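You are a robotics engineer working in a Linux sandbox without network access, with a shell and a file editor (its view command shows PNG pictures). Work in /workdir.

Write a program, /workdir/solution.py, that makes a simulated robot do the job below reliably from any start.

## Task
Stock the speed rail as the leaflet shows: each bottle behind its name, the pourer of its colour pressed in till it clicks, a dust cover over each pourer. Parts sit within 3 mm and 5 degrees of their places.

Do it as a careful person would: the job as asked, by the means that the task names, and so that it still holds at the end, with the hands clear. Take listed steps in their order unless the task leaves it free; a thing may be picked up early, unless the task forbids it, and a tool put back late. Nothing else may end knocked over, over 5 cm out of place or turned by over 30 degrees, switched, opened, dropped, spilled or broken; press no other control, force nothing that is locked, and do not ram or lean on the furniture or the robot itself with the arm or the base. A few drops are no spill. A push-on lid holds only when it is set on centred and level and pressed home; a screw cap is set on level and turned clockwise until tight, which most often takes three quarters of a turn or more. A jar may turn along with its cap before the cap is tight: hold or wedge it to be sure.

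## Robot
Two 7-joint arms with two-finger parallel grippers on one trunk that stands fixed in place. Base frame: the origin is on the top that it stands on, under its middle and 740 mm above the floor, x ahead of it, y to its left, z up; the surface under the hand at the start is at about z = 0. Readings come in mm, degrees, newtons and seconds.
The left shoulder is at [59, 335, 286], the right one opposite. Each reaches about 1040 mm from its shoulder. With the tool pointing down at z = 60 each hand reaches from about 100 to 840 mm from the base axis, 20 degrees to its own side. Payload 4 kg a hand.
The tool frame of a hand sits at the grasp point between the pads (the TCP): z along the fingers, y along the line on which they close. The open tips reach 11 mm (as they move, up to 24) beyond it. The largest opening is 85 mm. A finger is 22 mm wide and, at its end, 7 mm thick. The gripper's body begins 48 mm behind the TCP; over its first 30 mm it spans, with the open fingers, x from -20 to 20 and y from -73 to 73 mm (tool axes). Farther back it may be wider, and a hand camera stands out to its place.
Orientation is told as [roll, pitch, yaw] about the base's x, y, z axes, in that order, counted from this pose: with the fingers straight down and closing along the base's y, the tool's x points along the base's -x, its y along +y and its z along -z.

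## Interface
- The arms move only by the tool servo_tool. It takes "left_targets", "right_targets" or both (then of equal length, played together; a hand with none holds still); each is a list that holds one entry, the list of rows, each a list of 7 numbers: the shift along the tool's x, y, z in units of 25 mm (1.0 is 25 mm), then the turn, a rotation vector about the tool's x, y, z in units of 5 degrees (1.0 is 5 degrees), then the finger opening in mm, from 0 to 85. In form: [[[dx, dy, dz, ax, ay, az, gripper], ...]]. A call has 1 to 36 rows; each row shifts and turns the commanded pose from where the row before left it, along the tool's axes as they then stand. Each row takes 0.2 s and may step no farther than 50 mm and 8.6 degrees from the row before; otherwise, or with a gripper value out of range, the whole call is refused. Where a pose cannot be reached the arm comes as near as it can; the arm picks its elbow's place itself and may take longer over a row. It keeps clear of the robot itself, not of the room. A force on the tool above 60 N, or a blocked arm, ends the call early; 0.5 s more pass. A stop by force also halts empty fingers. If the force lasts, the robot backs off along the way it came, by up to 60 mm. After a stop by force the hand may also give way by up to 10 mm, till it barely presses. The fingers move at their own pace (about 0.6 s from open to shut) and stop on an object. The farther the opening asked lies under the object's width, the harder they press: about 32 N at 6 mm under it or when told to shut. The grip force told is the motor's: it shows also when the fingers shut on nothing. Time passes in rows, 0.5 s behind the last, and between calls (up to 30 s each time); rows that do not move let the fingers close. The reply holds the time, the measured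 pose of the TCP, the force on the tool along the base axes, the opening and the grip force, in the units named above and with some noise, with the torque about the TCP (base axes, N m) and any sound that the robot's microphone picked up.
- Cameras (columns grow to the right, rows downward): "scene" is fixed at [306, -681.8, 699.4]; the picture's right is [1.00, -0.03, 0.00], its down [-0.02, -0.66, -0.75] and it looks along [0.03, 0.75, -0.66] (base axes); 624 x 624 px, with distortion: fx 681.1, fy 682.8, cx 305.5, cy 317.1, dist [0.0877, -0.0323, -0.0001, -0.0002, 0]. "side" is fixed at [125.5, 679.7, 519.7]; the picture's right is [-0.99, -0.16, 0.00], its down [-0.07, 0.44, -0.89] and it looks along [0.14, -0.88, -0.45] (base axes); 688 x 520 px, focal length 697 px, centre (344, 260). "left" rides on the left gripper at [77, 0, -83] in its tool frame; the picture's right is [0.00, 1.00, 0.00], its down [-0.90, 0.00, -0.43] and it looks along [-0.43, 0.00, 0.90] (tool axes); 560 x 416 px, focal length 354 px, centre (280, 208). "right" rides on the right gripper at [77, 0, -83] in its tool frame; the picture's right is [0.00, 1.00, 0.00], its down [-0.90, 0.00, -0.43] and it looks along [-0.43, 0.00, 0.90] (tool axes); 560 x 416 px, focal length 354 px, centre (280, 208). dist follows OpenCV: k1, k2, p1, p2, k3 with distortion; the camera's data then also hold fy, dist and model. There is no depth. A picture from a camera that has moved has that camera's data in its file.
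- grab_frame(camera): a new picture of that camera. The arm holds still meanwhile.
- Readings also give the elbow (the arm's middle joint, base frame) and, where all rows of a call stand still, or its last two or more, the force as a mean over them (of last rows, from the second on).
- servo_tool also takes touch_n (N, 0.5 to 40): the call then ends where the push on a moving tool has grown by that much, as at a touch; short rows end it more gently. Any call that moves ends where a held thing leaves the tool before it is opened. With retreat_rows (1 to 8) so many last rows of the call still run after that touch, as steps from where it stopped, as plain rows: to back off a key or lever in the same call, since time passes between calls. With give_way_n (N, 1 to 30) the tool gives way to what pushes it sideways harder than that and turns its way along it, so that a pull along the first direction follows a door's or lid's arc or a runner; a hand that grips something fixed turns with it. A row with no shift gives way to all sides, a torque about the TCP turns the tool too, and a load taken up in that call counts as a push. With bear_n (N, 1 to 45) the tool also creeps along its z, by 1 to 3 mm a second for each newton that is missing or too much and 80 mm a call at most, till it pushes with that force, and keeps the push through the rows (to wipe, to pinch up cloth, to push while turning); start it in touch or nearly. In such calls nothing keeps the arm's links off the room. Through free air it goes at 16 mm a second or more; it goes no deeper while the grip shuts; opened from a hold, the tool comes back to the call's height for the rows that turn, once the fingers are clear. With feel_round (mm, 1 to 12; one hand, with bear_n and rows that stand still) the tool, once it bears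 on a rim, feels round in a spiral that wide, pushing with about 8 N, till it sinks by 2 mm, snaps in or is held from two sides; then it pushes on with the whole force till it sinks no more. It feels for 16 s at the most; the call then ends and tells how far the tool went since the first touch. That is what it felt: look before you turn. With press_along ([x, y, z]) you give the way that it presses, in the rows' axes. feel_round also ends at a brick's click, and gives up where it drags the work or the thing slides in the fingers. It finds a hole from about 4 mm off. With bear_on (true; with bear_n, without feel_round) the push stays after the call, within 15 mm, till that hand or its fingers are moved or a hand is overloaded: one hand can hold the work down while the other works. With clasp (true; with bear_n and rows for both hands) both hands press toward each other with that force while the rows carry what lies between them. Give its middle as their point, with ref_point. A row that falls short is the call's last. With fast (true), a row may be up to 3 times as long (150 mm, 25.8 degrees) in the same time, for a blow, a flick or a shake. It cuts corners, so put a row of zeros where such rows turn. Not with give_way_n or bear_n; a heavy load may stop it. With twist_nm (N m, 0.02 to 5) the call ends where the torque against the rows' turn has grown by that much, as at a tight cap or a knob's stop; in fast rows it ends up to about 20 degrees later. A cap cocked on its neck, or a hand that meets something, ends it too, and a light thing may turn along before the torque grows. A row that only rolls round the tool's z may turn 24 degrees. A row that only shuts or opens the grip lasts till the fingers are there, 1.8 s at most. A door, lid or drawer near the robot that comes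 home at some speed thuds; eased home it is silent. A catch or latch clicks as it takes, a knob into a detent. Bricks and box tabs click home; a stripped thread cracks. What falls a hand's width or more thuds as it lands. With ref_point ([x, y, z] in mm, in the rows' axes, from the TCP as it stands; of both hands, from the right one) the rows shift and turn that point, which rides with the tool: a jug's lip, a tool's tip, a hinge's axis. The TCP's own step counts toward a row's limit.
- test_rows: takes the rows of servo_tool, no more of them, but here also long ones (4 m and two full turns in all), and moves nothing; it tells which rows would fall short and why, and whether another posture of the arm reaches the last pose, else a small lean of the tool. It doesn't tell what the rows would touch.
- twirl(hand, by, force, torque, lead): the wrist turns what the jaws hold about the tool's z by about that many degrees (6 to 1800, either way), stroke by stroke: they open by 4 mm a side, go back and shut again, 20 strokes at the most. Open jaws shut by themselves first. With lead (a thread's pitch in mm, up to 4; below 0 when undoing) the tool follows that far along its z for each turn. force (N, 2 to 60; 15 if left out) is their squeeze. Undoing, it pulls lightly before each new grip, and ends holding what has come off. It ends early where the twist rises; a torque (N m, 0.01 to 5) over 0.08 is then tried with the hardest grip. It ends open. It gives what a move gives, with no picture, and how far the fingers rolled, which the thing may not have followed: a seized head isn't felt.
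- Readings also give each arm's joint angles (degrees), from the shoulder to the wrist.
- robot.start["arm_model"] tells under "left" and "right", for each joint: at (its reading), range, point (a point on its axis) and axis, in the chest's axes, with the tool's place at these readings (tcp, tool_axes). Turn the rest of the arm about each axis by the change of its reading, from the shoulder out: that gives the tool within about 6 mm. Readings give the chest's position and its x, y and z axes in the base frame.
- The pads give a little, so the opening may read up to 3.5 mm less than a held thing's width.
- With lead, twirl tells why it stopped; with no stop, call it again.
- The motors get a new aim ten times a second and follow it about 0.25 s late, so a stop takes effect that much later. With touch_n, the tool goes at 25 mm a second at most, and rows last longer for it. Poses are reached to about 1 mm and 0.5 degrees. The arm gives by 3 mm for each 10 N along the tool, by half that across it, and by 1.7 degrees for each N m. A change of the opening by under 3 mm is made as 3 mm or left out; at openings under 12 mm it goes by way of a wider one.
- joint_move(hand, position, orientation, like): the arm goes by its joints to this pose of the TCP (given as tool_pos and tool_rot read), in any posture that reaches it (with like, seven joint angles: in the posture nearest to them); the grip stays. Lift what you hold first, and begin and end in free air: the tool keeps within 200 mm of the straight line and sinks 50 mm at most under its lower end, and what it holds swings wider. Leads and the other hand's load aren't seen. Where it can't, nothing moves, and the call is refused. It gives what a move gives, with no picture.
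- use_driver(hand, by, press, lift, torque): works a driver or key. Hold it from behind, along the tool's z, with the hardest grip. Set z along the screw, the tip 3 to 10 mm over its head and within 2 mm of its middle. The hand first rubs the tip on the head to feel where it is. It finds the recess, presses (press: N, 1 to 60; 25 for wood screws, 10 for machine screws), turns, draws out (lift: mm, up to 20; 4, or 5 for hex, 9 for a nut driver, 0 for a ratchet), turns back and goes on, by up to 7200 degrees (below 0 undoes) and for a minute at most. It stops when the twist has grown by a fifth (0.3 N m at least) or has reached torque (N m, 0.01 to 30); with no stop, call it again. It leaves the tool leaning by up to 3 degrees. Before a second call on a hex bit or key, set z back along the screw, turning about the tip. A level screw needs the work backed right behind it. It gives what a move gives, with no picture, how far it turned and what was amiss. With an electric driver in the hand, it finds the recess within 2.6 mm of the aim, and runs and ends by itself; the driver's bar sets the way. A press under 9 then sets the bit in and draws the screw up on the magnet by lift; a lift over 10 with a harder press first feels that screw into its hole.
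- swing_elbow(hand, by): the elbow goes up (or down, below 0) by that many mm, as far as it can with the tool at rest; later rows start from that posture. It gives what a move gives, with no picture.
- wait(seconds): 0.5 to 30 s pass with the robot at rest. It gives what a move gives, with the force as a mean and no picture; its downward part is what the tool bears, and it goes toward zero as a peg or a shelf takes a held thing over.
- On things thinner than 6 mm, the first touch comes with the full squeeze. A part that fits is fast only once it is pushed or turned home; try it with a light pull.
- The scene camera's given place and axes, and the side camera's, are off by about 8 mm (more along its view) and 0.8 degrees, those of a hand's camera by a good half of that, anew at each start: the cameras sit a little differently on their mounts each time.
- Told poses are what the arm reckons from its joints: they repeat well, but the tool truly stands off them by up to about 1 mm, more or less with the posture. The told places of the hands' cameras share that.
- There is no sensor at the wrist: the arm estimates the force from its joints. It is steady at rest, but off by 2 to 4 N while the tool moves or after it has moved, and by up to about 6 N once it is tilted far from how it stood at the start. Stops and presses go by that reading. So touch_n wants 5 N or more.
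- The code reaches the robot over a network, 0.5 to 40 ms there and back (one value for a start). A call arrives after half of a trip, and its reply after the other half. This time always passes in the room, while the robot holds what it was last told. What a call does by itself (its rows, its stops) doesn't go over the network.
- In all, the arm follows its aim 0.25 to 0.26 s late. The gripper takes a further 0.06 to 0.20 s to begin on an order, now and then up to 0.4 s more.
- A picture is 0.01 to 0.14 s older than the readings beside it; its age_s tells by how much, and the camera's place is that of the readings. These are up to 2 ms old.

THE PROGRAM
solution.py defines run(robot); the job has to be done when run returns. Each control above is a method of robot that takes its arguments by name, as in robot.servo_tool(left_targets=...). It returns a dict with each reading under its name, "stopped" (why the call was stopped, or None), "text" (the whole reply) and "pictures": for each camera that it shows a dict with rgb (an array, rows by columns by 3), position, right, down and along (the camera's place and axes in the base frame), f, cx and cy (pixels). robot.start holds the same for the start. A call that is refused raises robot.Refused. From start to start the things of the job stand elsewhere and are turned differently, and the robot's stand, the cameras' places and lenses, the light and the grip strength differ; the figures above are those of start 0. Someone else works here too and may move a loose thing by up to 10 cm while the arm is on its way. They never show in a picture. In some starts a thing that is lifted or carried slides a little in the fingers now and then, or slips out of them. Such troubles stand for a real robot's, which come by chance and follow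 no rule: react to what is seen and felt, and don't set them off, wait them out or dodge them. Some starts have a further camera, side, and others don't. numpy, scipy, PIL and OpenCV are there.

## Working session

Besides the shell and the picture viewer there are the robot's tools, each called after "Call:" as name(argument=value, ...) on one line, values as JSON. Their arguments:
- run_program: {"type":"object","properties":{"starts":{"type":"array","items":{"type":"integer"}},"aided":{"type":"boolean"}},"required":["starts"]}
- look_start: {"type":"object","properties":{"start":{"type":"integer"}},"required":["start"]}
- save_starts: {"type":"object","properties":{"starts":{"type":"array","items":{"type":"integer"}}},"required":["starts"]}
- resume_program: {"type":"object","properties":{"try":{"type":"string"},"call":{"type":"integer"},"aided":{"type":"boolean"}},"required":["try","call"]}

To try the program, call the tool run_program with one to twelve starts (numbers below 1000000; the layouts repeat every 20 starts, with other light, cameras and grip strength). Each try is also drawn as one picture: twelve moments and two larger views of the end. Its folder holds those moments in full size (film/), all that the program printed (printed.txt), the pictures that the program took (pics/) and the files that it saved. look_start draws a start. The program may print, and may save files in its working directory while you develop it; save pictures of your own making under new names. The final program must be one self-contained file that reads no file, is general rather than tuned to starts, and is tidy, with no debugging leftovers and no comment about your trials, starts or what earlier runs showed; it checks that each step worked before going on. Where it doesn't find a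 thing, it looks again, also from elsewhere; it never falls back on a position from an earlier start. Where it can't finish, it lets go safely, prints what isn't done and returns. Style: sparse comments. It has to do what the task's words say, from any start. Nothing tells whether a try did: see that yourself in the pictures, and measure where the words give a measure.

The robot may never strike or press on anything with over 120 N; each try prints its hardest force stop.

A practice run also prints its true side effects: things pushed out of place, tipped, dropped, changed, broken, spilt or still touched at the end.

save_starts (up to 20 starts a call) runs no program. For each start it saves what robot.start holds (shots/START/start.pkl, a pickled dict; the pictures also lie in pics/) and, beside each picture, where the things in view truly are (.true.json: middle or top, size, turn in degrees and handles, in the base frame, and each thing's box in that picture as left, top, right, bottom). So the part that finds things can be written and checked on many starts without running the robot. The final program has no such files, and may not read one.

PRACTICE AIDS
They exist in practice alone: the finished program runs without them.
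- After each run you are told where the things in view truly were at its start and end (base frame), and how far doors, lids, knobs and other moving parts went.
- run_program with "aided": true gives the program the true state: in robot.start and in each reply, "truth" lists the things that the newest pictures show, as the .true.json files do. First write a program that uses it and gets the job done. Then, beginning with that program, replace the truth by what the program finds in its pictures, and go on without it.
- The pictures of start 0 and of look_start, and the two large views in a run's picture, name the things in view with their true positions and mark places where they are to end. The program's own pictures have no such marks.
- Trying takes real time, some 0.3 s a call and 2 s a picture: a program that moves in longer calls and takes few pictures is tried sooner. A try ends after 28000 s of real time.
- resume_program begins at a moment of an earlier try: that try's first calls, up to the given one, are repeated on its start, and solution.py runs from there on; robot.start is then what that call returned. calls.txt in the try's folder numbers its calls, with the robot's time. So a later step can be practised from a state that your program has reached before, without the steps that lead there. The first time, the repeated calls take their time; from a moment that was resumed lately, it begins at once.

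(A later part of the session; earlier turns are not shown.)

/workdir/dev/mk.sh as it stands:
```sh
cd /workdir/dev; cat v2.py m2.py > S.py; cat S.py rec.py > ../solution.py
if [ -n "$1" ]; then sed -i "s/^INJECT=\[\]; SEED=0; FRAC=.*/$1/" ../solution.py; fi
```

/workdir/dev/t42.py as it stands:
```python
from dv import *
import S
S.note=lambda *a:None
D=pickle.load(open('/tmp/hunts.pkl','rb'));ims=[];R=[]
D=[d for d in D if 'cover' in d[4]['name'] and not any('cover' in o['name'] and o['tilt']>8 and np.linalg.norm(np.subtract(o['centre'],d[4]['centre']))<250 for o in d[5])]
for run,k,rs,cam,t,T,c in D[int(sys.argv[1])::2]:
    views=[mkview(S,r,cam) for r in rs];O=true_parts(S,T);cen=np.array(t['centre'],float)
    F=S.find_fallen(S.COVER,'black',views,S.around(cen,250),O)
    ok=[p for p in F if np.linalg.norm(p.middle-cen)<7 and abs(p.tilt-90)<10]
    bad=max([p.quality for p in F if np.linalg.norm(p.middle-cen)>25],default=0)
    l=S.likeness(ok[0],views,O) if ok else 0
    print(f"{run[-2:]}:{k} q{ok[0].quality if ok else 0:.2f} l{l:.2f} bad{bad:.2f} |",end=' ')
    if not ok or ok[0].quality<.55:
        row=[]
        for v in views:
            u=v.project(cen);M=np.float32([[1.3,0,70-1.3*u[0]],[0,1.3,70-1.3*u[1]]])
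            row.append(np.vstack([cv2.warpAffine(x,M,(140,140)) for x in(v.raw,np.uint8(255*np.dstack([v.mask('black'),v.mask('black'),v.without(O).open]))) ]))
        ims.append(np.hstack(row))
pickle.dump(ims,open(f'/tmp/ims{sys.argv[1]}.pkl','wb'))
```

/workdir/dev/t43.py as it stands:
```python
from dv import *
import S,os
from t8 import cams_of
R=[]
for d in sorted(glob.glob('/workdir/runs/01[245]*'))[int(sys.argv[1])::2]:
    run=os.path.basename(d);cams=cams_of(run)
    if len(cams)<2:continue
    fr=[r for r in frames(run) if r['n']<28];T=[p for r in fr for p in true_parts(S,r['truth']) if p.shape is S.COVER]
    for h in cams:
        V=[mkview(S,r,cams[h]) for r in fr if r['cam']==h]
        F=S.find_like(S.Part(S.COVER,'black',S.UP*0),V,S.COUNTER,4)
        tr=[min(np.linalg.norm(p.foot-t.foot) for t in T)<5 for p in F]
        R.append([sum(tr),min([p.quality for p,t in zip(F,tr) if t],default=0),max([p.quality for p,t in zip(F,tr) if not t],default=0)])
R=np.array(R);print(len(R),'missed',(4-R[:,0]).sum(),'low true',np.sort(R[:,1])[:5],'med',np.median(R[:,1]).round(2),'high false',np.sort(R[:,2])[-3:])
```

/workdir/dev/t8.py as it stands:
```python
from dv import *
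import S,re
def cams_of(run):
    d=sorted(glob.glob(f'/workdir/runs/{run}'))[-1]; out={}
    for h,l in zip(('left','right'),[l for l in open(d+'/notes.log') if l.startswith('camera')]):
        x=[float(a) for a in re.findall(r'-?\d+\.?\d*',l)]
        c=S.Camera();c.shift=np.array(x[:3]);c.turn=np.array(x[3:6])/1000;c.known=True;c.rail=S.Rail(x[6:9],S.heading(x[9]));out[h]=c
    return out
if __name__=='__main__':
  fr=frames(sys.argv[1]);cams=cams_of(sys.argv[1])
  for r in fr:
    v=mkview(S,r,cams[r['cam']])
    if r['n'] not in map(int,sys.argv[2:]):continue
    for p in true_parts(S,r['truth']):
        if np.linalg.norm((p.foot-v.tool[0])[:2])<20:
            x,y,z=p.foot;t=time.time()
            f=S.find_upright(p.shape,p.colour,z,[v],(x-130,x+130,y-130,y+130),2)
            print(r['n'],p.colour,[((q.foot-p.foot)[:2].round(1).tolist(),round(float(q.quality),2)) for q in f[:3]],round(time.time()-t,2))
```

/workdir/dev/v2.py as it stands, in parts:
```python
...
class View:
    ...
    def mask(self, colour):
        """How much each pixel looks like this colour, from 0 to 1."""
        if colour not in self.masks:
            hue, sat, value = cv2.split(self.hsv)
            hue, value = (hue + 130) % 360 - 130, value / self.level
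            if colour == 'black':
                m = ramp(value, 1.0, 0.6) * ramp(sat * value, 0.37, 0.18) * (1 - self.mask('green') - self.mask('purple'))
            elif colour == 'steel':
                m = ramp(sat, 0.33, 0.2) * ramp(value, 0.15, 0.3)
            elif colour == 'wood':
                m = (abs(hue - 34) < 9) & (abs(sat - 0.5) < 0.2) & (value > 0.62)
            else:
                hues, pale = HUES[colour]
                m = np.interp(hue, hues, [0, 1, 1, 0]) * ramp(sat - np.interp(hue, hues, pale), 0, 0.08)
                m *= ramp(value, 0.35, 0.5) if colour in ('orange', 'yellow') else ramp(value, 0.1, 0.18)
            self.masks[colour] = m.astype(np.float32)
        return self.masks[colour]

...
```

```bash
cd /workdir/dev; sed -n 1,400p m2.py
```

```text
def note(*words):
    print(*[np.round(np.float64(w), 2).tolist() if isinstance(w, (np.ndarray, np.floating, float)) else w for w in words], file=open('notes.log', 'a'))


# ---------------------------------------------------------------- arms

UPPER_ARM, FOREARM, WRIST_TO_TCP = 420.8, 314.3, 309.5


def orientation(angles):
    """The tool's axes at [roll, pitch, yaw]. A pitch above 0 leans the wrist toward the yaw's heading."""
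    turn = Rotation.from_euler('xyz', np.reshape(angles, (-1, 3)), degrees=True).as_matrix()
    return turn.reshape(*np.shape(angles), 3) * [-1, 1, -1]


def hand_spheres(opening):
    """The hand as spheres (x, y, z, radius) in the tool's frame."""
    y, z = opening / 2, tip_reach(opening)
    finger = [(x, y + 4, z - dz, 5) for x in (-6, 6) for dz in (5, 14, 24)]
    finger += [(0, y + 11, z - 22, 9), (0, y + 13, z - 42, 14), (0, y / 2 + 30, -42, 18), (0, 50, -65, 22), (0, 18, -68, 22)]
    body = [(0, 0, -z, 46) for z in (105, 140, 175, 215, 260, 310)]
    body += [(84, 0, -95, 29), (55, 0, -110, 18), (45, 25, -170, 30), (45, -25, -170, 30), (-52, 0, -115, 30)]
    return np.array([(x, side * y, z, r) for x, y, z, r in finger for side in (-1, 1)] + body, float)


class Trouble(Exception):
    """A step did not work."""


class Arm:
    """A hand, steered by position and [roll, pitch, yaw]; yaw counts whole turns as the wrist does."""

    def __init__(self, robot, side):
        self.robot, self.side, self.sign = robot, side, 1 if side == 'left' else -1
        model = robot.start['arm_model'][side]
        self.shoulder = np.array([*model['point'][0][:2], model['point'][1][2]]) + robot.start['chest position']
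        self.rest = np.array([250.0, 500.0 * self.sign, 380.0]), np.array([0.0, 0.0, 90.0 * self.sign])
        self.camera, self.reply, self.grip, self.heard = Camera(), robot.start, 85.0, ''
        self.angles = self.reading('tool_rot')
        self.rail = self.load = None

    def reading(self, name):
        return np.array(self.reply[f'{self.side}_{name}'], float)

    @property
    def position(self):
        return self.reading('tool_pos')

    @property
    def axes(self):
        return orientation(self.reading('tool_rot'))

    @property
    def width(self):
        return float(self.reading('width'))

    @property
    def resting(self):
        return np.linalg.norm(self.position - self.rest[0]) < 20

    @property
    def held(self):
        return Part(self.load.shape, self.load.colour, self.position + self.axes @ self.load.foot, self.axes @ self.load.axis)

    def hold(self, part):
        self.load = Part(part.shape, part.colour, (part.foot - self.position) @ self.axes, part.axis @ self.axes)

    def call(self, control, angles, **arguments):
        """Works a control that should leave the hand near these angles; returns why it stopped short, or None."""
        try:
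            reply = self.reply = getattr(self.robot, control)(**arguments)
        except self.robot.Refused as refusal:
            raise Trouble(f'a move was refused ({refusal})')
        self.angles = angles + wrap(self.reading('tool_rot') - angles)
        self.heard += str(reply.get('heard', ''))
        if self.load and (self.width < 3 or 'left the tool' in (reply['stopped'] or '')):
            self.load = None
            raise Trouble('it slipped out of the fingers')
        return reply['stopped'] or next((key for key in reply if 'out of reach' in key), None)

    def servo(self, rows, angles, **options):
        return self.call('servo_tool', angles, **{self.side + '_targets': [np.array(rows, float).tolist()]}, **options)

    def rows(self, poses, step, turn_step):
        """The rows that lead through the poses, each (position, angles or None), and the angles after each row."""
        rows, passed, p, a = [], [], self.position, self.angles
        for q, b in poses:
            q, b = np.array(q, float), np.array(a if b is None else b, float)
            n = int(max(1, np.ceil(np.linalg.norm(q - p) / step), np.ceil(abs(b - a).sum() / turn_step)))
            for i in range(n):
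                passed.append(a + (b - a) * (i + 1) / n)
                now = orientation(a + (b - a) * i / n)
                turn = Rotation.from_matrix(now.T @ orientation(passed[-1])).as_rotvec(degrees=True)
                rows.append(np.r_[now.T @ (q - p) / n / 25, turn / 5, self.grip].tolist())
            p, a = q, b
        return rows, passed

    def reaches(self, poses):
        rows = self.rows(poses, 400, 35)[0][:36]
        with contextlib.suppress(self.robot.Refused):
            return 'fall short' not in self.robot.test_rows(**{self.side + '_targets': [rows]})['text']

    def go(self, *poses, step=40.0, **options):
        """Moves through the poses; returns why it stopped short, or None."""
        rows, passed = self.rows(poses, step, 8)
        rows.append([0] * 6 + [self.grip])
        for k in range(0, len(rows), 36):
            stopped = self.servo(rows[k:k + 36], passed[min(k + 18, len(passed) - 1)], **options)
            if stopped:
                return stopped

    def move(self, *poses, **options):
        stopped = self.go(*poses, **options)
        if stopped:
            raise Trouble(f'the {self.side} hand was stopped ({stopped})')

    def rise(self, by):
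        self.move((self.position + UP * by, None))

    def fingers(self, opening):
        self.grip, self.load = opening, None
        self.servo([[0] * 6 + [opening]], self.angles)

    def release(self):
        """Backs off till the hand barely presses down, and opens the fingers."""
        for _ in range(3):
            push = self.reading('wrist_force')[2]
            if push > 6:
                self.go((self.position + UP * (push - 2) / 2.5, None))
        self.fingers(min(self.width + 21, 85))

    def look(self):
        picture = self.robot.grab_frame(camera=self.side)['pictures'][self.side]
        return View(picture, self.camera, (self.position, self.axes), self.width)

    def posture(self, positions, angles):
        """Joint angles for these poses with the elbow straight above the line from shoulder to wrist."""
        x, y, z = np.moveaxis(orientation(angles), -1, 0)
        reach = positions - WRIST_TO_TCP * z - self.shoulder
        d, way = np.linalg.norm(reach, axis=-1), bearing(reach)
        arccos = lambda c: np.arccos(np.clip(c, -1, 1))
        lean = arccos(reach[..., 2] / d) - arccos((UPPER_ARM ** 2 + d * d - FOREARM ** 2) / (2 * UPPER_ARM * d))
        bend = arccos((d * d - UPPER_ARM ** 2 - FOREARM ** 2) / (2 * UPPER_ARM * FOREARM))
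        forearm = np.sin(lean + bend)[..., None] * heading(way) + np.cos(lean + bend)[..., None] * UP
        hinge, level = unit(np.cross(forearm, z)), heading(way + 90)
        twist = np.arctan2(dot(np.cross(level, hinge), forearm), dot(level, hinge))
        rough = self.sign * (angles[..., 2] - way)
        spin = 180 - rough - wrap(-self.sign * np.degrees(np.arctan2(dot(hinge, x), dot(hinge, y))) - rough)
        middle = np.degrees([lean, 0 * d, bend, self.sign * twist, arccos(dot(forearm, z))])
        return np.stack([-self.sign * way, *middle, spin], -1)

    def strain(self, positions, angles):
        """How near these poses bring the joints to their ends; infinite where they are out of reach."""
        joints = self.posture(positions, angles)
        slack = np.minimum(joints - [-110, -60, -90, 20, -150, 12, -145], [110, 100, 90, 141, 150, 113, 169] - joints)
        return np.where(slack.min(-1) < 0, np.inf, np.maximum([0, 0, 0, 25, 30, 12, 12] - slack, 0).sum(-1) / 3)

    def lift_elbow(self):
        plain = self.shoulder[2] + UPPER_ARM * np.cos(np.radians(self.posture(self.position, self.angles)[1]))
        sag = plain - self.reading('elbow')[2]
        if sag > 70:
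            note('elbow', sag)
            self.call('swing_elbow', self.angles, hand=self.side, by=float(sag - 15))

    def unwind(self):
        """Goes to its rest in the plain posture, whatever posture it is in."""
        self.go((np.r_[self.position[:2], max(self.position[2], 380)], None))
        position, angles = self.rest
        self.call('joint_move', angles, hand=self.side, position=position.tolist(), orientation=angles.tolist(),
                  like=self.posture(position, angles).tolist())


# ---------------------------------------------------------------- the bar

BLOCK_SIZE = (264.0, 66.0, 30.0)
COUNTER = (40, 640, -560, 560)
SEEN = 0.36  # the least share of a part's edges that a picture must bear out
SEAT_HEIGHT = {BOTTLE: WELL_FLOOR, POURER: WELL_FLOOR + 150, COVER: WELL_FLOOR + 153}
# The ways a part may stand: the height of its foot, and whether its axis points up or down.
STANCES = {BOTTLE: [(0, 1)], COVER: [(0, 1), (COVER.high, -1)], POURER: [(BLOCK_SIZE[2], 1), (BLOCK_SIZE[2] - POURER.low, 1), (-POURER.low, 1)]}


def seat_of(shape, rail, index):
    return np.r_[rail.well(index)[:2], SEAT_HEIGHT[shape]]


def cylinder_distance(points, foot, axis, low, high, radius):
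    d = points - foot
    z = d @ axis
    r = np.sqrt(np.maximum(dot(d, d) - z * z, 0)) - radius
    h = np.maximum(low - z, z - high)
    return np.hypot(np.maximum(r, 0), np.maximum(h, 0)) + np.minimum(np.maximum(r, h), 0)


def box_distance(points, middle, axis, size):
    q = abs((points - middle) @ np.array([axis, np.cross(UP, axis), UP]).T) - np.array(size) / 2
    return np.linalg.norm(np.maximum(q, 0), axis=-1) + np.minimum(q.max(-1), 0)


def placed(spheres, positions, angles):
    """The middles of spheres that ride on the tool, at each of the poses."""
    return positions[..., None, :] + spheres[:, :3] @ np.swapaxes(orientation(angles), -1, -2)


def burdened_hand(opening, load):
    """The hand's spheres and those of its load, with room for the load to slide."""
    return np.vstack([hand_spheres(opening)] + ([load.spheres() + [0, 0, 0, 6]] if load else []))


def around(point, reach):
    return point[0] - reach, point[0] + reach, point[1] - reach, point[1] + reach


class Bar:
    """What is known of the counter, and how the hands get about over it. Parts are kept by (shape, colour or number)."""

    def __init__(self, robot):
        self.arms = [Arm(robot, 'left'), Arm(robot, 'right')]
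        self.parts, self.home, self.strayed = {}, set(), set()
        self.views = collections.deque(maxlen=24)
        self.names = self.rail = self.block = self.leaflet = None

    def others(self, *keys):
        return [part for key, part in self.parts.items() if key not in keys]

    def clearance(self, p, skip=None, counter=True):
        """How far the points are from the robot, from everything that is known to stand about, and from the counter."""
        gaps = [p[..., 2] if counter else np.full(p.shape[:-1], np.inf), cylinder_distance(p, np.zeros(3), UP, 0, 135, 75),
                cylinder_distance(p, np.array([10.0, 0, 0]), unit(np.array([-0.3, 0, 1])), 0, 900, 25)]
        gaps += [cylinder_distance(p, arm.shoulder, UP, *piece) for arm in self.arms for piece in ((-290, -100, 48), (-100, 60, 58))]
        if self.rail:
            gaps.append(box_distance(p, self.rail.foot - UP * RAIL_TOP / 2, self.rail.axis, (*RAIL_SIZE, RAIL_TOP)))
        if self.block:
            gaps.append(box_distance(p, *self.block, BLOCK_SIZE))
        if self.leaflet:
            foot, axis = self.leaflet
            behind, beside = (p - foot) @ np.cross(UP, axis) + 5, abs((p - foot) @ axis) - LEAFLET_WIDTH / 2 - 15
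            gaps += [np.maximum(0.5 * p[..., 2] - 0.87 * behind, beside), 190 - behind]
        gaps += [cylinder_distance(p, part.foot, part.axis, *piece) for part in self.others(skip) for piece in part.shape.hull]
        return np.min(gaps, 0)

    def emptiness(self, points):
        return np.max([view.emptiness(points) for view in self.views], 0)

    def route(self, arm, start, end, spheres, skip=None, floor=0.0):
        """Poses that lead up, over everything on the straight line and down, or None."""
        count = 3 + int(max(np.linalg.norm(end[0] - start[0]) / 15, abs(end[1] - start[1]).max() / 6))
        share = np.linspace(0, 1, count)[:, None]
        line, turns = (a + share * (b - a) for a, b in zip(start, end))
        line[:, 2] = np.maximum(line[:, 2], floor)
        points, lift, pending = placed(spheres, line, turns), np.zeros(count), np.ones(count, bool)
        while pending.any():
            gap = (self.clearance(points[pending] + lift[pending, None, None] * UP, skip) - spheres[:, 3]).min(-1)
            pending[pending] = gap < 12
            lift += 5 * pending
            if lift.max() > 330:
                return None
        heights = np.where(lift > 0, ndimage.maximum_filter1d(line[:, 2] + lift, 3), line[:, 2])
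        corners = [0]
        while corners[-1] < count - 1:
            i = corners[-1]
            corners.append(count - 1 - np.argmax(((heights[i + 1:] - heights[i]) / np.arange(1, count - i)).round(6)[::-1]))
        line[:, 2] = np.interp(np.arange(count), corners, heights[corners])
        if np.isfinite(arm.strain(line, turns)[1:]).all() and abs(np.diff(arm.posture(line, turns), axis=0)).max() < 35:
            return [(line[i], turns[i]) for i in corners] + [end]

    def path(self, arm, position, angles, skip=None, floor=0.0):
        """The hand's route from where it is, straight or by way of the open middle, or None."""
        spheres = burdened_hand(max(arm.width, arm.grip), arm.load)
        start, end = (arm.position, arm.angles), (np.array(position, float), np.array(angles, float))
        poses = self.route(arm, start, end, spheres, skip, floor)
        if poses:
            return poses
        via = np.array([380.0, 130.0 * arm.sign, 340.0]), np.array([0, 0, np.clip(arm.sign * end[1][2], 45, 200) * arm.sign])
        legs = self.route(arm, start, via, spheres, skip, floor), self.route(arm, via, end, spheres, skip, floor)
        return legs[0] + legs[1] if all(legs) else None

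    def travel(self, arm, position, angles, skip=None, floor=0.0):
        for other in self.arms:
            if other is not arm:
                self.park(other)
        if not arm.load and abs(arm.reading('joint angles')[0]) > 130:
            arm.unwind()
        poses = self.path(arm, position, angles, skip, floor)
        if not poses:
            raise Trouble(f'the {arm.side} hand has no free way')
        arm.move(*poses, step=30.0 if arm.load else 45.0)
        arm.lift_elbow()

    def park(self, arm):
        if not arm.resting:
            start, end = (arm.position, arm.angles), arm.rest
            poses = self.route(arm, start, end, hand_spheres(arm.width), floor=300)
            if not poses or arm.go(*poses, step=45.0):
                arm.unwind()

    def look_from(self, arm, position, angles, floor=0.0):
        arm.grip = 85.0
        self.travel(arm, position, angles, floor=floor)
        self.views.append(arm.look())
        return self.views[-1]

    def calibrate_on_rail(self, arm):
        """Looks over the counter till it sees the rail, then at the rail from three sides; returns it and the views."""
        s, views = arm.sign, []
        for x, y, yaw in ((300, 0, 90), (400, 120, 180), (400, -120, 180), (330, 250, 180), (300, 100, 45)):
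            views.append(self.look_from(arm, [x, y * s, 400], [0, 0, yaw * s], 380))
            rail = find_rail(views) if len(views) > 1 else None
            if rail:
                for offset, yaw in (([0, 40 * s, 0], 180), ([0, -30 * s, 0], 90), ([-85, 0, 0], 0)):
                    views.append(self.look_from(arm, rail.foot + offset + UP * 180, [0, 0, yaw * s]))
                rail, = calibrate(arm.camera, views, [calibrate_roughly(arm.camera, views, find_rail(views) or rail)])
                note('wells', refine(rail, views, LEVEL).quality)
                if refine(rail, views, LEVEL).quality > 0.55:
                    return rail, views
        raise Trouble('the rail was not found')

    def survey(self, arm):
        """Finds the rail and the parts in sight, and calibrates the hand's camera on them."""
        rail, views = self.calibrate_on_rail(arm)
        found = []
        for model, count in [(Part(shape, colour, UP * z), 1) for shape, z in ((BOTTLE, 0), (POURER, BLOCK_SIZE[2])) for colour in HUES] + [(Part(COVER, 'black', UP * 0), 4)]:
            found += [part for part in find_like(model, views, COUNTER, count)[:count] if part.quality > 0.55]
        arm.rail, *fitted = calibrate(arm.camera, views, [rail, *found])
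        note('camera', arm.camera.shift.round(1), (arm.camera.turn * 1000).round(1), 'rail', arm.rail.foot.round(1), bearing(arm.rail.axis), len(found))
        for part, rough in zip(fitted, found):
            part.quality = rough.quality
            covers = [key for key in self.parts if key[0] is COVER]
            same = [key for key in covers if np.linalg.norm(self.parts[key].foot - part.foot) < 25]
            key = (part.shape, part.colour) if part.shape is not COVER else same[0] if same else (COVER, len(covers))
            if key not in self.parts or part.quality > self.parts[key].quality:
                self.parts[key] = part
        self.rail = arm.rail
        self.names = self.names or read_names(arm.rail, views)

    def explore(self):
        for arm in self.arms:
            arm.unwind()
        for arm in self.arms:
            self.survey(arm)
        self.leaflet = find_leaflet(self.rail, self.views)
        covers = sorted((self.parts.pop(key) for key in list(self.parts) if key[0] is COVER), key=lambda p: -p.quality)[:4]
        self.parts.update({(COVER, i): cover for i, cover in enumerate(sorted(covers, key=lambda p: p.foot @ self.rail.axis))})
        for key in [*itertools.product((BOTTLE, POURER), HUES), *((COVER, i) for i in range(4))]:
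            if key not in self.parts:
                with contextlib.suppress(Trouble):
                    self.hunt(key, [])
        row = np.array([part.foot for part in self.others() if part.shape is POURER and not part.fallen])
        if len(row) > 1:
            self.block = row.mean(0) * [1, 1, 0.5], np.linalg.svd(row - row.mean(0))[2][0]
        for arm, pitch in itertools.product(self.arms, (-10, -20)):
            if not self.names:
                view = self.look_from(arm, self.rail.foot - 70 * self.rail.back + UP * 130, [0, pitch, 10 * arm.sign])
                self.names = read_names(arm.rail, [view])
        if not self.names:
            raise Trouble('the names on the rail could not be read')
        note(self.names, 'leaflet', *(self.leaflet or ()))

    def locate(self, key, view):
        """Finds the part again, close to where it was and at the same height and tilt; tells whether it did."""
        part, others = self.parts[key], self.others(key)
        found = [adjust(part, [view], others)]
        if found[0].quality < SEEN or part.foot[2] < 100 and likeness(found[0], [view], others) < 0.1:
            found = [p for p in find_like(part, [view], around(part.foot, 130), 2, others) if p.quality > 0.5]
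        note('locate', *([found[0].foot - part.foot, found[0].quality] if found else []))
        if found:
            self.parts[key] = found[0]
        return bool(found)

    def refresh(self, view, skip):
        """Keeps up with the loose parts in plain sight, which someone may have moved."""
        for key, part in list(self.parts.items()):
            if key != skip and key not in self.home and not part.fallen:
                if len(model_edges(view, part, self.others(key))[0]) > 0.8 * len(part.edges(view.origin)[0]):
                    self.locate(key, view)

    def look_round(self, centre):
        """Pictures of the counter about this point from three sides, all by one hand."""
        yaws = np.arange(-30, 320, 15.0)
        options = []
        for arm, height in itertools.product(self.arms, (290, 350)):
            angles = np.c_[0 * yaws, 0 * yaws, yaws * arm.sign]
            spheres = hand_spheres(85)
            for pull in (0, 0.15, 0.3, 0.5):
                position = np.r_[centre[:2] + pull * ([360, 130 * arm.sign] - centre[:2]), height]
                room = (self.clearance(placed(spheres, position, angles)) - spheres[:, 3]).min(-1)
                usable = angles[(arm.strain(position, angles) < 6) & (room > 15)]
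                if len(usable) > 10:
                    options.append((100 * pull + height / 20 + 5 * arm.resting - len(usable) / 2, len(options), arm, position, usable))
        if not options:
            return []
        *_, arm, position, usable = min(options)
        stops = usable[[0, len(usable) // 2, -1]] if len(usable) < 18 else usable[len(usable) // 2 + np.array([-7, 0, 7])]
        return [self.look_from(arm, position, angles, 280) for angles in stops[::1 if abs(arm.angles[2]) < abs(stops[1, 2]) else -1]]

    def spot(self, key, views, centre):
        """The part's likeliest pose in these views, standing or fallen, or None."""
        shape, colour = key[0], key[1] if key[0] is not COVER else 'black'
```

```bash
cd /workdir/dev; sed -n 400,780p m2.py; cat rec.py
```

```text
        shape, colour = key[0], key[1] if key[0] is not COVER else 'black'
        others, area = self.others(key), around(centre, 250)
        blind = [view.without(others) for view in views]
        possible = lambda parts: [p for p in parts if self.clearance(p.middle, key, False) > 0.4 * shape.radius][:1]
        found = ranked([adjust(Part(shape, colour, seat_of(shape, self.rail, i)), views, others) for i in range(4)], views, others)
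        for height, way in STANCES[shape]:
            found += possible(find_like(Part(shape, colour, UP * height, UP * way), blind, area, 2, others))
        if all(part.quality < 0.75 for part in found):
            found += possible(find_fallen(shape, colour, views, area, others))
        note('spot', *[x for p in found for x in (p.middle.round(1), round(p.tilt), round(bearing(p.axis)), p.quality)])
        return max((part for part in found if part.quality > 0.5), key=lambda part: part.quality, default=None)

    def hunt(self, key, centres):
        """Looks for a part about these places, and then all over the counter."""
        self.parts.pop(key, None)
        self.strayed.add(key)
        centres, glimpses = [*centres, *(np.array([x, y, 0.0]) for y in (0, -260, 260) for x in (450, 220))], []
        while centres:
            centre = centres.pop(0)
            views = self.look_round(centre)
            part = self.spot(key, views, centre) if views else None
            if part and np.linalg.norm((part.middle - centre)[:2]) < 110:
                self.parts[key] = part
                return
            if part:
                if all(np.linalg.norm(part.middle - other.middle) > 30 for other in glimpses) and len(glimpses) < 5:
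                    centres.insert(0, part.middle)
                glimpses.append(part)
        if not glimpses:
            raise Trouble('it was not found')
        self.parts[key] = max(glimpses, key=lambda part: part.quality)


# ---------------------------------------------------------------- the job

NOUNS = {BOTTLE: 'bottle', POURER: 'pourer', COVER: 'dust cover'}
HOVER = {BOTTLE: 66.0, POURER: 48.0, COVER: 76.0}
LIFT = 78.0

# How to move a part: the hand, its angles and opening for taking it, and where, at what yaw and how it is set down.
Plan = collections.namedtuple('Plan', 'arm take opening seat yaw lying')


def grip_on(part):
    """Where along its axis a part is gripped, and its width there."""
    if part.shape is BOTTLE:
        return (70.0, 54.0) if part.fallen else (135.0, 27.0)
    return (15.3, 27.7) if part.shape is POURER else (46.0, 35.2)


def grasp_point(part, angles):
    """The TCP's place for gripping the part at each of these angles, with the pads' corners off the counter."""
    height, width = grip_on(part)
    x, _, z = np.moveaxis(orientation(angles), -1, 0)
    corner = lambda way: 11 * (abs(x @ way) + abs(z @ way))
    contact = part.foot + (height + (corner(part.axis) - 11) * (part.shape is POURER))[..., None] * part.axis
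    contact[..., 2] = np.maximum(contact[..., 2], corner(UP) + 3)
    return contact - (tip_reach(width) - 11) * z


def over(part, point):
    """The place above this point at which the fingers clear the part."""
    return np.r_[point[:2], part.spheres()[:, 2].max() + 48]


def setting_pose(load, seat, yaw, lying):
    """The hand's pose that has the load upright with its foot at the seat, or level with its middle there."""
    lean = -np.degrees(np.arctan2(-load.axis[0], -load.axis[2]))
    angles = np.stack(np.broadcast_arrays(0.0, lean - lying * np.copysign(90, lean), yaw), -1)
    return seat - orientation(angles) @ (load.middle if lying else load.foot), angles


class Job(Bar):
    def __init__(self, robot):
        super().__init__(robot)
        self.moving, self.origin, self.undone, self.rolled = None, None, {}, collections.Counter()

    def awkwardness(self, arm, key, positions, angles, opening):
        """What speaks against these poses of the hand: the joints' ends, things close by, unseen corners."""
        cost = arm.strain(positions, angles) + arm.strain(positions + UP * LIFT, angles)
        usable, spheres = np.isfinite(cost), hand_spheres(opening)
        if usable.any():
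            points, radii, finger = placed(spheres, positions[usable], angles[usable]), spheres[:, 3], spheres[:, 2] > -12
            gaps = self.clearance(points, key) - radii
            cost[usable] += np.where(gaps.min(-1) < 0, np.inf, np.maximum(np.where(finger, 3 * (4 - gaps), 30 - gaps), 0).max(-1))
            if self.parts[key].fallen or abs(angles[0, 1]) > 10:
                low = ~finger * np.interp(points[..., 2] - radii, [40, 100, 175, 176], [0.5, 0.15, 0.1, 0])
                cost[usable] += (low * np.maximum(np.minimum(radii, 20) - self.emptiness(points), 0)).sum(-1)
        return cost

    def free_spots(self, key, height, reach):
        """Places over the bare counter with the most room round them, up to this reach."""
        spots = np.array([[(x, y, 0.0) for y in range(-400, 401, 25)] for x in range(200, 480, 25)])
        room = np.minimum(self.clearance(spots + UP * 200, key) - 30, self.clearance(spots + UP * 20, key, False))
        room = np.minimum(room, np.minimum(self.emptiness(spots) + 20, reach))
        score = (room > 45) * (room + 500 - np.linalg.norm(spots - self.parts[key].foot, axis=-1) / 100)
        return np.reshape([spots[k] for k in peaks(score, 8, 3)], (-1, 3)) + UP * height

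    def ways(self, key, seat):
        """The ways to move the part, best first: a base cost, the hand's lean from its axis, the seats, whether it lies."""
        shape = key[0]
        if not self.parts[key].fallen:
            return [(abs(lean), lean, seat[None], False) for lean in (0, -15, 15, -28, 28)]
        seats = seat[None] if shape is POURER else self.free_spots(key, 0, 70)
        upright = [(0, lean, seats, False) for lean in (-45, 45, -60, 60, -75, 75) + (-30, 30) * (shape is not BOTTLE)]
        spots = self.free_spots(key, shape.radius, 110)
        return upright + [(45 + 40 * self.rolled[key], lean, spots, True) for lean in (-90, 90, -70, 70, -110, 110, -130, 130)]

    def plan(self, key, seat, turn):
        """The least awkward way to bring the part to its seat, turned by so much, or else a step nearer to that."""
        part, options = self.parts[key], []
        width = grip_on(part)[1]
        for (base, lean, seats, lying), arm in itertools.product(self.ways(key, seat), self.arms):
            if options and min(options)[0] < base:
                break
            yaws = np.arange(-120, 391, 15.0) * arm.sign + (bearing(part.axis) % 15 if part.tilt > 6 else 0)
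            takes = np.c_[0 * yaws, wrap(lean + np.degrees(np.arctan2(heading(yaws) @ part.axis, part.axis[2]))), yaws]
            takes = takes[(abs(heading(yaws + 90) @ part.axis) < 0.12) & (abs(takes[:, 1]) < 80)]
            if not len(takes) or not len(seats):
                continue
            grasps, openings = grasp_point(part, takes), width + np.array([22, 9])
            first = np.array([self.awkwardness(arm, key, grasps, takes, opening) for opening in openings]) + [[0], [10]]
            openings, first = openings[first.argmin(0)], first.min(0) + 3 * arm.resting + abs(takes[:, 1]) / 6 * part.fallen
            first += np.minimum(abs(takes - arm.angles).max(1), 8) / 3 + abs(takes[:, 2] - arm.angles[2]) / 60
            if turn is not None:  # a spout that points at the camera is hard to read
                first += 25 * (abs(wrap(takes[:, 2] + 180 + turn - bearing(self.rail.axis))) < 62)
            if not np.isfinite(first).any():
                continue
            axes = orientation(takes[first.argmin()])
            load = Part(part.shape, part.colour, (part.foot - grasps[first.argmin()]) @ axes, part.axis @ axes)
            feet = np.repeat(seats, len(yaws), 0)
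            ends, puts = setting_pose(load, feet, np.tile(yaws + (turn or 0), len(seats)), lying)
            last = self.awkwardness(arm, key, ends, puts, width + 22) + np.linalg.norm(feet - part.foot, axis=1) / 50
            last += abs(puts[:, 1]) / 6 * part.fallen + lying * 10 * (1 - dot(orientation(puts) @ load.axis, heading(bearing(arm.shoulder - feet))))
            change = puts[:, 2] - takes[:, 2:]
            cost = base + first[:, None] + last + abs(change) / 50 + (0 if turn is None else 60 * (abs(wrap(change - turn)) > 1))
            for i, j in zip(*np.unravel_index(np.argsort(cost, None)[:12], cost.shape)):
                plan = Plan(arm, takes[i], openings[i], feet[j], puts[j, 2], lying)
                options.append((cost[i, j], len(options), plan, load, (grasps[i], takes[i]), (ends[j] + UP * HOVER[part.shape], puts[j])))
        doubtful = []
        for cost, _, plan, load, start, end in sorted(options)[:80]:
            arm = plan.arm
            poses = cost < np.inf and self.route(arm, start, end, burdened_hand(width, load), key, start[0][2] + LIFT)
            if poses and self.path(arm, over(part, start[0]), plan.take, floor=200):
                poses = [(start[0] + UP * LIFT, start[1]), start, *poses, (end[0] - UP * HOVER[part.shape], None)]
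                if arm.resting or arm.reaches(poses):
                    note('plan', cost, plan.arm.side, start[1], end[1], *([plan.opening, plan.seat, plan.lying] if part.fallen else []))
                    return plan
                note('unreached', plan.arm.side, start[1], end[1])
                doubtful.append(plan)
        if not doubtful:
            raise Trouble('no hand has room to take it')
        return doubtful[0]

    def spout_error(self, arm, key, view):
        return wrap(bearing(arm.rail.axis) - spout_direction(self.parts[key], view))

    def approach(self, key, seat, turn=None):
        """Brings a hand over the part and keeps after it till a picture shows it there; returns the plan."""
        watching = None
        for _ in range(9):
            plan, part = self.plan(key, seat, turn), self.parts[key]
            arm, grasp = plan.arm, grasp_point(part, plan.take)
            arm.grip = plan.opening
            if arm is watching and np.linalg.norm((arm.position - grasp)[:2]) < 8 and abs(arm.angles - plan.take).max() < 6:
                return plan
            self.travel(arm, over(part, grasp), plan.take, floor=200)
            view = arm.look()
            watching = arm if self.locate(key, view) else None
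            self.refresh(view, key)
            if not watching:
                self.hunt(key, [part.middle])
                turn = None
            elif part.shape is POURER and not part.fallen:
                turn = self.spout_error(arm, key, view)
            elif part.shape is COVER and key in self.strayed and not right_way_round(self.parts[key], view, self.others(key)):
                note('ends 0 1')
                self.parts[key], watching = self.parts[key].flipped(), None
        raise Trouble('it does not stay in place')

    def grip(self, arm, key, angles):
        part = self.parts[key]
        grasp = grasp_point(part, angles)
        arm.move((np.r_[grasp[:2], arm.position[2] - 12], angles))
        if arm.go((grasp, None), step=10, touch_n=8) and arm.position[2] > grasp[2] + 3:
            raise Trouble('the fingers met something')
        seen = adjust_closely(part, arm.look(), self.others(key))
        note('before', seen.foot - part.foot, seen.quality)
        if seen.quality < SEEN:
            raise Trouble('it is no longer between the fingers')
        grasp[:2] = grasp_point(seen, angles)[:2]
        if np.linalg.norm(grasp - arm.position) > 1.8:
            arm.move((grasp, None))
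        arm.fingers(0)
        if abs(arm.width - grip_on(part)[1]) > 3:
            raise Trouble('the fingers did not get it')
        arm.hold(seen)
        arm.load.foot[1] = arm.load.axis[1] = 0
        self.origin = arm.position, arm.angles

    def sight(self, arm, key, seat, below):
        """Looks at the part in the hand and at what it goes onto; returns the seat."""
        view, before = arm.look(), arm.held
        held = fit_in_hand(before, view)
        note('in hand', arm.width, (held.foot - before.foot) @ arm.axes, held.tilt, held.quality)
        if held.quality < SEEN:
            raise Trouble('it has shifted in the fingers')
        arm.hold(held)
        self.parts[key] = held
        if below:
            base = adjust(self.parts[below], [view], self.others(below), 5)
            note('base', base.foot - self.parts[below].foot, base.quality)
            if base.quality > SEEN:
                self.parts[below] = base
            seat = np.r_[self.parts[below].foot[:2], seat[2]]
        return seat

    def set_down(self, arm, key, plan, seat, below):
        """Carries the held part to its seat and lowers it till it rests there."""
        hover, misses = UP * HOVER[key[0]], 0
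        nudges = [(0, 0), (0, 0), (2, 0), (-2, 0), (0, 2), (0, -2)]
        self.travel(arm, *setting_pose(arm.load, seat + hover, plan.yaw, plan.lying), skip=key, floor=arm.position[2] + LIFT)
        for _ in range(len(nudges) + 3):
            seat = self.sight(arm, key, seat, below)
            goal, angles = setting_pose(arm.load, seat, plan.yaw, plan.lying)
            if np.linalg.norm((goal - arm.position)[:2]) < 6 and abs(angles[1] - arm.angles[1]) < 4:
                goal += np.dot(nudges[misses], heading(plan.yaw + np.array([0, 90])))
                arm.move((goal + hover - UP * 12, angles))
                touched = arm.go((goal - UP * 9, None), step=10, touch_n=7)
                note('touch', bool(touched), arm.position - goal)
                if touched and arm.position[2] < goal[2] + 10:
                    self.parts[key] = arm.held if plan.lying else Part(key[0], arm.load.colour, seat)
                    return
                misses += 1
                if misses == len(nudges):
                    break
            arm.move((np.r_[arm.position[:2], max(arm.position[2], (goal + hover)[2])], None), (goal + hover, angles))
        raise Trouble('it does not go in')

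    def press(self, arm):
        for force in (28, 38):
            if 'snap' not in arm.heard:
                arm.go((arm.position - UP * force * 0.8, None), step=2, touch_n=force)
        note('press', arm.heard)
        return 'snap' in arm.heard

    def withdraw(self, arm, key):
        """Lets go of the part and looks at it from above; returns the view, and whether the part is where it was put."""
        arm.release()
        part = self.parts[key]
        arm.rise(max(50, (over(part, arm.position) - arm.position)[2]))
        view = arm.look()
        seen = adjust(part, [view], self.others(key))
        note('placed', seen.foot - part.foot, seen.quality)
        if seen.quality > SEEN:
            self.parts[key] = seen
        self.refresh(view, key)
        return view, seen.quality > SEEN and np.linalg.norm(seen.foot - part.foot) < 3.5

    def square(self, arm, key, view):
        """Twists a seated pourer till its spout points along the rail."""
        seated = self.parts[key]
        try:
            for _ in range(3):
                turn = self.spout_error(arm, key, view)
                note('spout', turn)
                if abs(turn) < 3.2:
                    break
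                plan = self.approach(key, seated.foot, turn)
                arm = plan.arm
                self.grip(arm, key, plan.take)
                arm.move(setting_pose(arm.load, arm.held.foot, plan.yaw, False))
                view = self.withdraw(arm, key)[0]
        except Trouble as trouble:
            self.parts[key], arm.load = seated, None
            self.let_go()
            self.undone[key[1]] = f'turning the {key[1]} spout along the rail: {trouble}'

    def put(self, key, index):
        """One try at bringing a part to its place, or a step nearer to it; tells whether it is home."""
        shape, colour = key[0], self.names[index]
        plan = self.approach(key, seat_of(shape, self.rail, index))
        arm, fallen = plan.arm, self.parts[key].fallen
        aside = plan.lying or fallen and shape is not POURER
        self.grip(arm, key, plan.take)
        arm.heard = ''
        self.rolled[key] += plan.lying
        below = None if aside else {POURER: (BOTTLE, colour), COVER: (POURER, colour)}.get(shape)
        self.set_down(arm, key, plan, plan.seat if aside else seat_of(shape, arm.rail, index), below)
        clicked = shape is POURER and not fallen and self.press(arm)
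        view, in_place = self.withdraw(arm, key)
        if clicked:
            self.square(arm, key, view)
        elif not in_place:
            raise Trouble('it is not where it was put')
        return clicked if shape is POURER else not aside

    def let_go(self):
        """Sets down what is held, where it came from if it can, and draws the hands up; returns where they were."""
        busy = [arm for arm in self.arms if not arm.resting]
        for arm in busy:
            with contextlib.suppress(Trouble):
                if arm.load:
                    self.travel(arm, self.origin[0] + UP * 45, self.origin[1], skip=self.moving, floor=arm.position[2] + 30)
            with contextlib.suppress(Trouble):
                if arm.load:
                    arm.go((arm.position - UP * (arm.held.spheres()[:, 2].min() + 15), None), step=10, touch_n=7)
            with contextlib.suppress(Trouble):
                if arm.grip < 10:
                    arm.release()
                arm.go((np.r_[arm.position[:2], max(arm.position[2], 280)], None))
        return [arm.position for arm in busy]

    def stock(self, key, index):
        """Brings one part to its place, looking for it afresh after each mishap."""
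        self.moving, why = key, 'it did not go home'
        for _ in range(7):
            try:
                if key not in self.parts:
                    self.hunt(key, [])
                if self.put(key, index):
                    self.home.add(key)
                    self.undone.pop(key, None)
                    return
            except Trouble as trouble:
                note('trouble', trouble)
                again, why = str(trouble) == why, str(trouble)
                places = self.let_go()
                if key in self.parts:
                    with contextlib.suppress(Trouble):
                        self.hunt(key, places or [self.parts[key].middle])
                if again or key not in self.parts:
                    break
        self.undone[key] = f'the {self.names[index]} place from its {NOUNS[key[0]]} on: {why}'

    def missing_covers(self):
        """Those covers that a last look from above doesn't show on their pourers."""
        arm = min(self.arms, key=lambda arm: arm.resting)
        missing = {key for key in self.home if key[0] is COVER}
        for side in (-1, 1):
            position = self.rail.foot + side * 60 * self.rail.axis + UP * 290
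            view = self.look_from(arm, position, [0, 0, (150 if position[0] < 300 else 180) * arm.sign])
            qualities = {key: adjust(self.parts[key], [view], self.others(key), 5).quality for key in missing}
            note('last look', *qualities.values())
            missing = {key for key in missing if qualities[key] < SEEN}
        return missing

    def work(self):
        self.explore()
        places = [0, 2, 1, 3]
        for shape in NOUNS:
            keys = {index: (shape, index if shape is COVER else self.names[index]) for index in places}
            for index in 2 * places:  # a second round for parts that others were in the way of
                if keys[index] not in self.home:
                    note('==', NOUNS[shape], self.names[index])
                    self.stock(keys[index], index)
            places = sorted(index for index in places if keys[index] in self.home)
        for key in self.missing_covers():
            self.home.remove(key)
            with contextlib.suppress(Trouble):
                self.hunt(key, [self.parts[key].middle])
            self.stock(key, key[1])


def run(robot):
    job = Job(robot)
    try:
        job.work()
    except Exception as error:
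        job.let_go()
        left = ', '.join(f'{4 - sum(key[0] is shape for key in job.home)} {noun}s' for shape, noun in NOUNS.items())
        job.undone['rest'] = f'{left} and the last check: {error}'
    for arm in job.arms:
        with contextlib.suppress(Trouble):
            job.park(arm)
    for line in job.undone.values():
        print('Not done:', line)

# ---- development recorder (not part of the final program)
import pickle as _pk
INJECT=[]; SEED=0; FRAC=(0.05,0.9)
_cur=[None,None]; _done=set(); _note=note
def note(*w):
    if w[0]=='==': _cur[0]=w[1]; _cur[1]=w[2]
    _note(*w)
class _Rec:
    def __init__(s,robot):
        s._r=robot; s.start=robot.start; s.Refused=robot.Refused; s.n=0; s.state=robot.start; s.log=open('calls.log','w'); s.truth=robot.start.get('truth')
        s.rng=np.random.default_rng(int(abs(robot.start['left_tool_pos'][0])*10)+SEED); s.lastgrip=False
        s.plan={k:int(s.rng.integers(4)) for k in INJECT}; s.count={k:0 for k in ('bottle','pourer','dust cover')}
    def __getattr__(s,name):
        f=getattr(s._r,name)
        def call(**kw):
            if name=='servo_tool':
                key='left_targets' if 'left_targets' in kw else 'right_targets'; rows=kw[key][0]; w=s.state[key[:-7]+'width']
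                if s.lastgrip and len(rows)>3 and w>5:
                    kind=_cur[0]; s.count[kind]+=1
                    if s.plan.get(kind)==s.count[kind]-1 or kind+'*' in INJECT and tuple(_cur) not in _done:
                        _done.add(tuple(_cur))
                        k=int(s.rng.uniform(*FRAC)*(len(rows)-2))+1
                        rows=[list(r) for r in rows[:k+2]]+[[0]*7]*3
                        for r in rows[k:k+2]: r[6]=min(w+12,85)
                        kw[key]=[rows]; note('INJECT',k)
                s.lastgrip=len(rows)==1 and rows[0][6]==0
            r=f(**kw); s.n+=1
            if r.get('truth'): s.truth=r['truth']
            if name=='grab_frame':
                _pk.dump(dict(cam=kw['camera'],pic=r['pictures'][kw['camera']],truth=r.get('truth'),state={k:v for k,v in s.state.items() if k not in('pictures','truth','arm_model')}),open(f'f{s.n:04d}.pkl','wb'))
                s.log.write(f'{s.n} pic {kw["camera"]}\n')
            elif 't' in r:
                s.state=r; h='left' if 'left_targets' in kw or kw.get('hand')=='left' else 'right'
                ex={k:v for k,v in r.items() if not k.startswith(('left_','right_','chest','left joints','right joints','stopped','stops so')) and k not in('t','text','truth','pictures')}
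                s.log.write(f"{s.n} t={r['t']} {name[:5]} {h[0]} {r[h+'_tool_pos']} {r[h+'_tool_rot']} F{r[h+'_wrist_force']} w{r[h+'_width']}/{r[h+'_finger_force']} ez{r[h+'_elbow'][2]:.0f} j7 {r[h+'_joint angles'][6]:.0f} {(r['stopped'] or '')[:90]} {ex or ''}\n")
            else: s.log.write(f'{s.n} {name} {r["text"][:300]}\n')
            s.log.flush()
            return r
        return call
_run=run
def run(robot):
    _run(_Rec(robot))
_se=Job.spout_error
def _se2(s,arm,key,view):
    e=_se(s,arm,key,view)
    if 'twist' in INJECT and s.parts[key].foot[2]<100: e=wrap(e+dict(green=15,yellow=-80,orange=170,purple=-7)[key[1]])
    return e
Job.spout_error=_se2
```

```bash
cd /workdir/dev; sed -i 's/ramp(sat \* value, 0.37, 0.18)/ramp(sat * value, 0.33, 0.15)/' v2.py; sh mk.sh; (timeout 550 python t43.py 0 > /tmp/s0.txt 2>&1 &) ; timeout 550 python t43.py 1 > /tmp/s1.txt 2>&1; sleep 15; tail -n 12 /tmp/s0.txt /tmp/s1.txt
```

```text
==> /tmp/s0.txt <==
22 missed 3.0 low true [0.66 0.66 0.67 0.67 0.68] med 0.74 high false [0.4 0.5 0.5]

==> /tmp/s1.txt <==
18 missed 0.0 low true [0.67 0.7  0.71 0.71 0.71] med 0.73 high false [0.41 0.42 0.42]
```

```bash
cd /workdir/dev; (timeout 550 python t42.py 0 > /tmp/s0.txt 2>&1 &) ; timeout 550 python t42.py 1 > /tmp/s1.txt 2>&1; sleep 15; tail -n 16 /tmp/s0.txt /tmp/s1.txt; cat end.py
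```

```text
==> /tmp/s0.txt <==
23:251 q0.91 l0.93 bad0.00 | 23:373 q0.91 l0.93 bad0.27 | 23:435 q0.90 l0.94 bad0.43 | 23:460 q0.82 l0.83 bad0.37 | 44:270 q0.80 l0.77 bad0.33 | 44:274 q0.77 l0.74 bad0.39 | 27:418 q0.83 l0.93 bad0.00 | 27:517 q0.64 l0.59 bad0.00 | 27:525 q0.00 l0.00 bad0.46 | 27:566 q0.71 l0.73 bad0.31 | 30:163 q0.49 l0.32 bad0.39 | 37:477 q0.67 l0.57 bad0.36 | 37:496 q0.80 l0.74 bad0.00 | 
==> /tmp/s1.txt <==
23:333 q0.82 l0.83 bad0.00 | 23:417 q0.91 l0.94 bad0.33 | 23:437 q0.88 l0.93 bad0.00 | 23:518 q0.81 l0.82 bad0.35 | 44:272 q0.78 l0.75 bad0.35 | 44:387 q0.84 l0.86 bad0.33 | 27:468 q0.85 l0.93 bad0.00 | 27:523 q0.00 l0.00 bad0.00 | 27:560 q0.70 l0.70 bad0.33 | 27:572 q0.67 l0.66 bad0.00 | 30:375 q0.53 l0.40 bad0.28 | 37:483 q0.81 l0.76 bad0.00 | from dv import *
import os,re
for d in sorted(glob.glob('/workdir/runs/'+sys.argv[1])):
    print(os.path.basename(d),open(d+'/printed.txt').read().strip()[:300])
    L=[l.strip() for l in open(d+'/notes.log')];out=[];cur='explore';last=None
    for l in L:
        w=None
        if l.startswith('=='):cur=l[3:].replace('dust ','');last=None
        elif l.startswith('INJ'):w='I'+l[7:]
        elif l.startswith('trouble'):w=None if 'slipped' in l and last and last[0]=='I' else 'T:'+l[8:34]
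        elif l.startswith('spot'):
            c=re.findall(r'\[([^\]]*)\] (\d+) (-?\d+) ([\d.]+)',l)
            if c:b=max(c,key=lambda c:float(c[3]));w='s('+','.join(str(round(float(x))) for x in b[0].split(','))+f') t{b[1]} q{b[3]}' if float(b[3])>.5 else 's-'
        elif l.startswith('ends'):a=l.split();w='FLIP' if float(a[2])>float(a[1])+.02 else None
        elif l.startswith('unreached'):w='U'
        elif l.startswith('spout') and abs(float(l.split()[1]))>3.2:w=l
        elif l.startswith('plan') and l.endswith(('True','False')):a=re.findall(r'\[([^\]]*)\]',l);w='p'+l.split()[2][0]+'/'.join(str(round(float(x.split(',')[1]))) for x in a[:2])+'L'*l.endswith('True')
        elif l.startswith('placed') and last:w='ok'
        if w and w!=last:
            if cur: out.append('\n  ['+cur+']');cur=''
            out.append(w);last=w
    print(' '.join(out))
```

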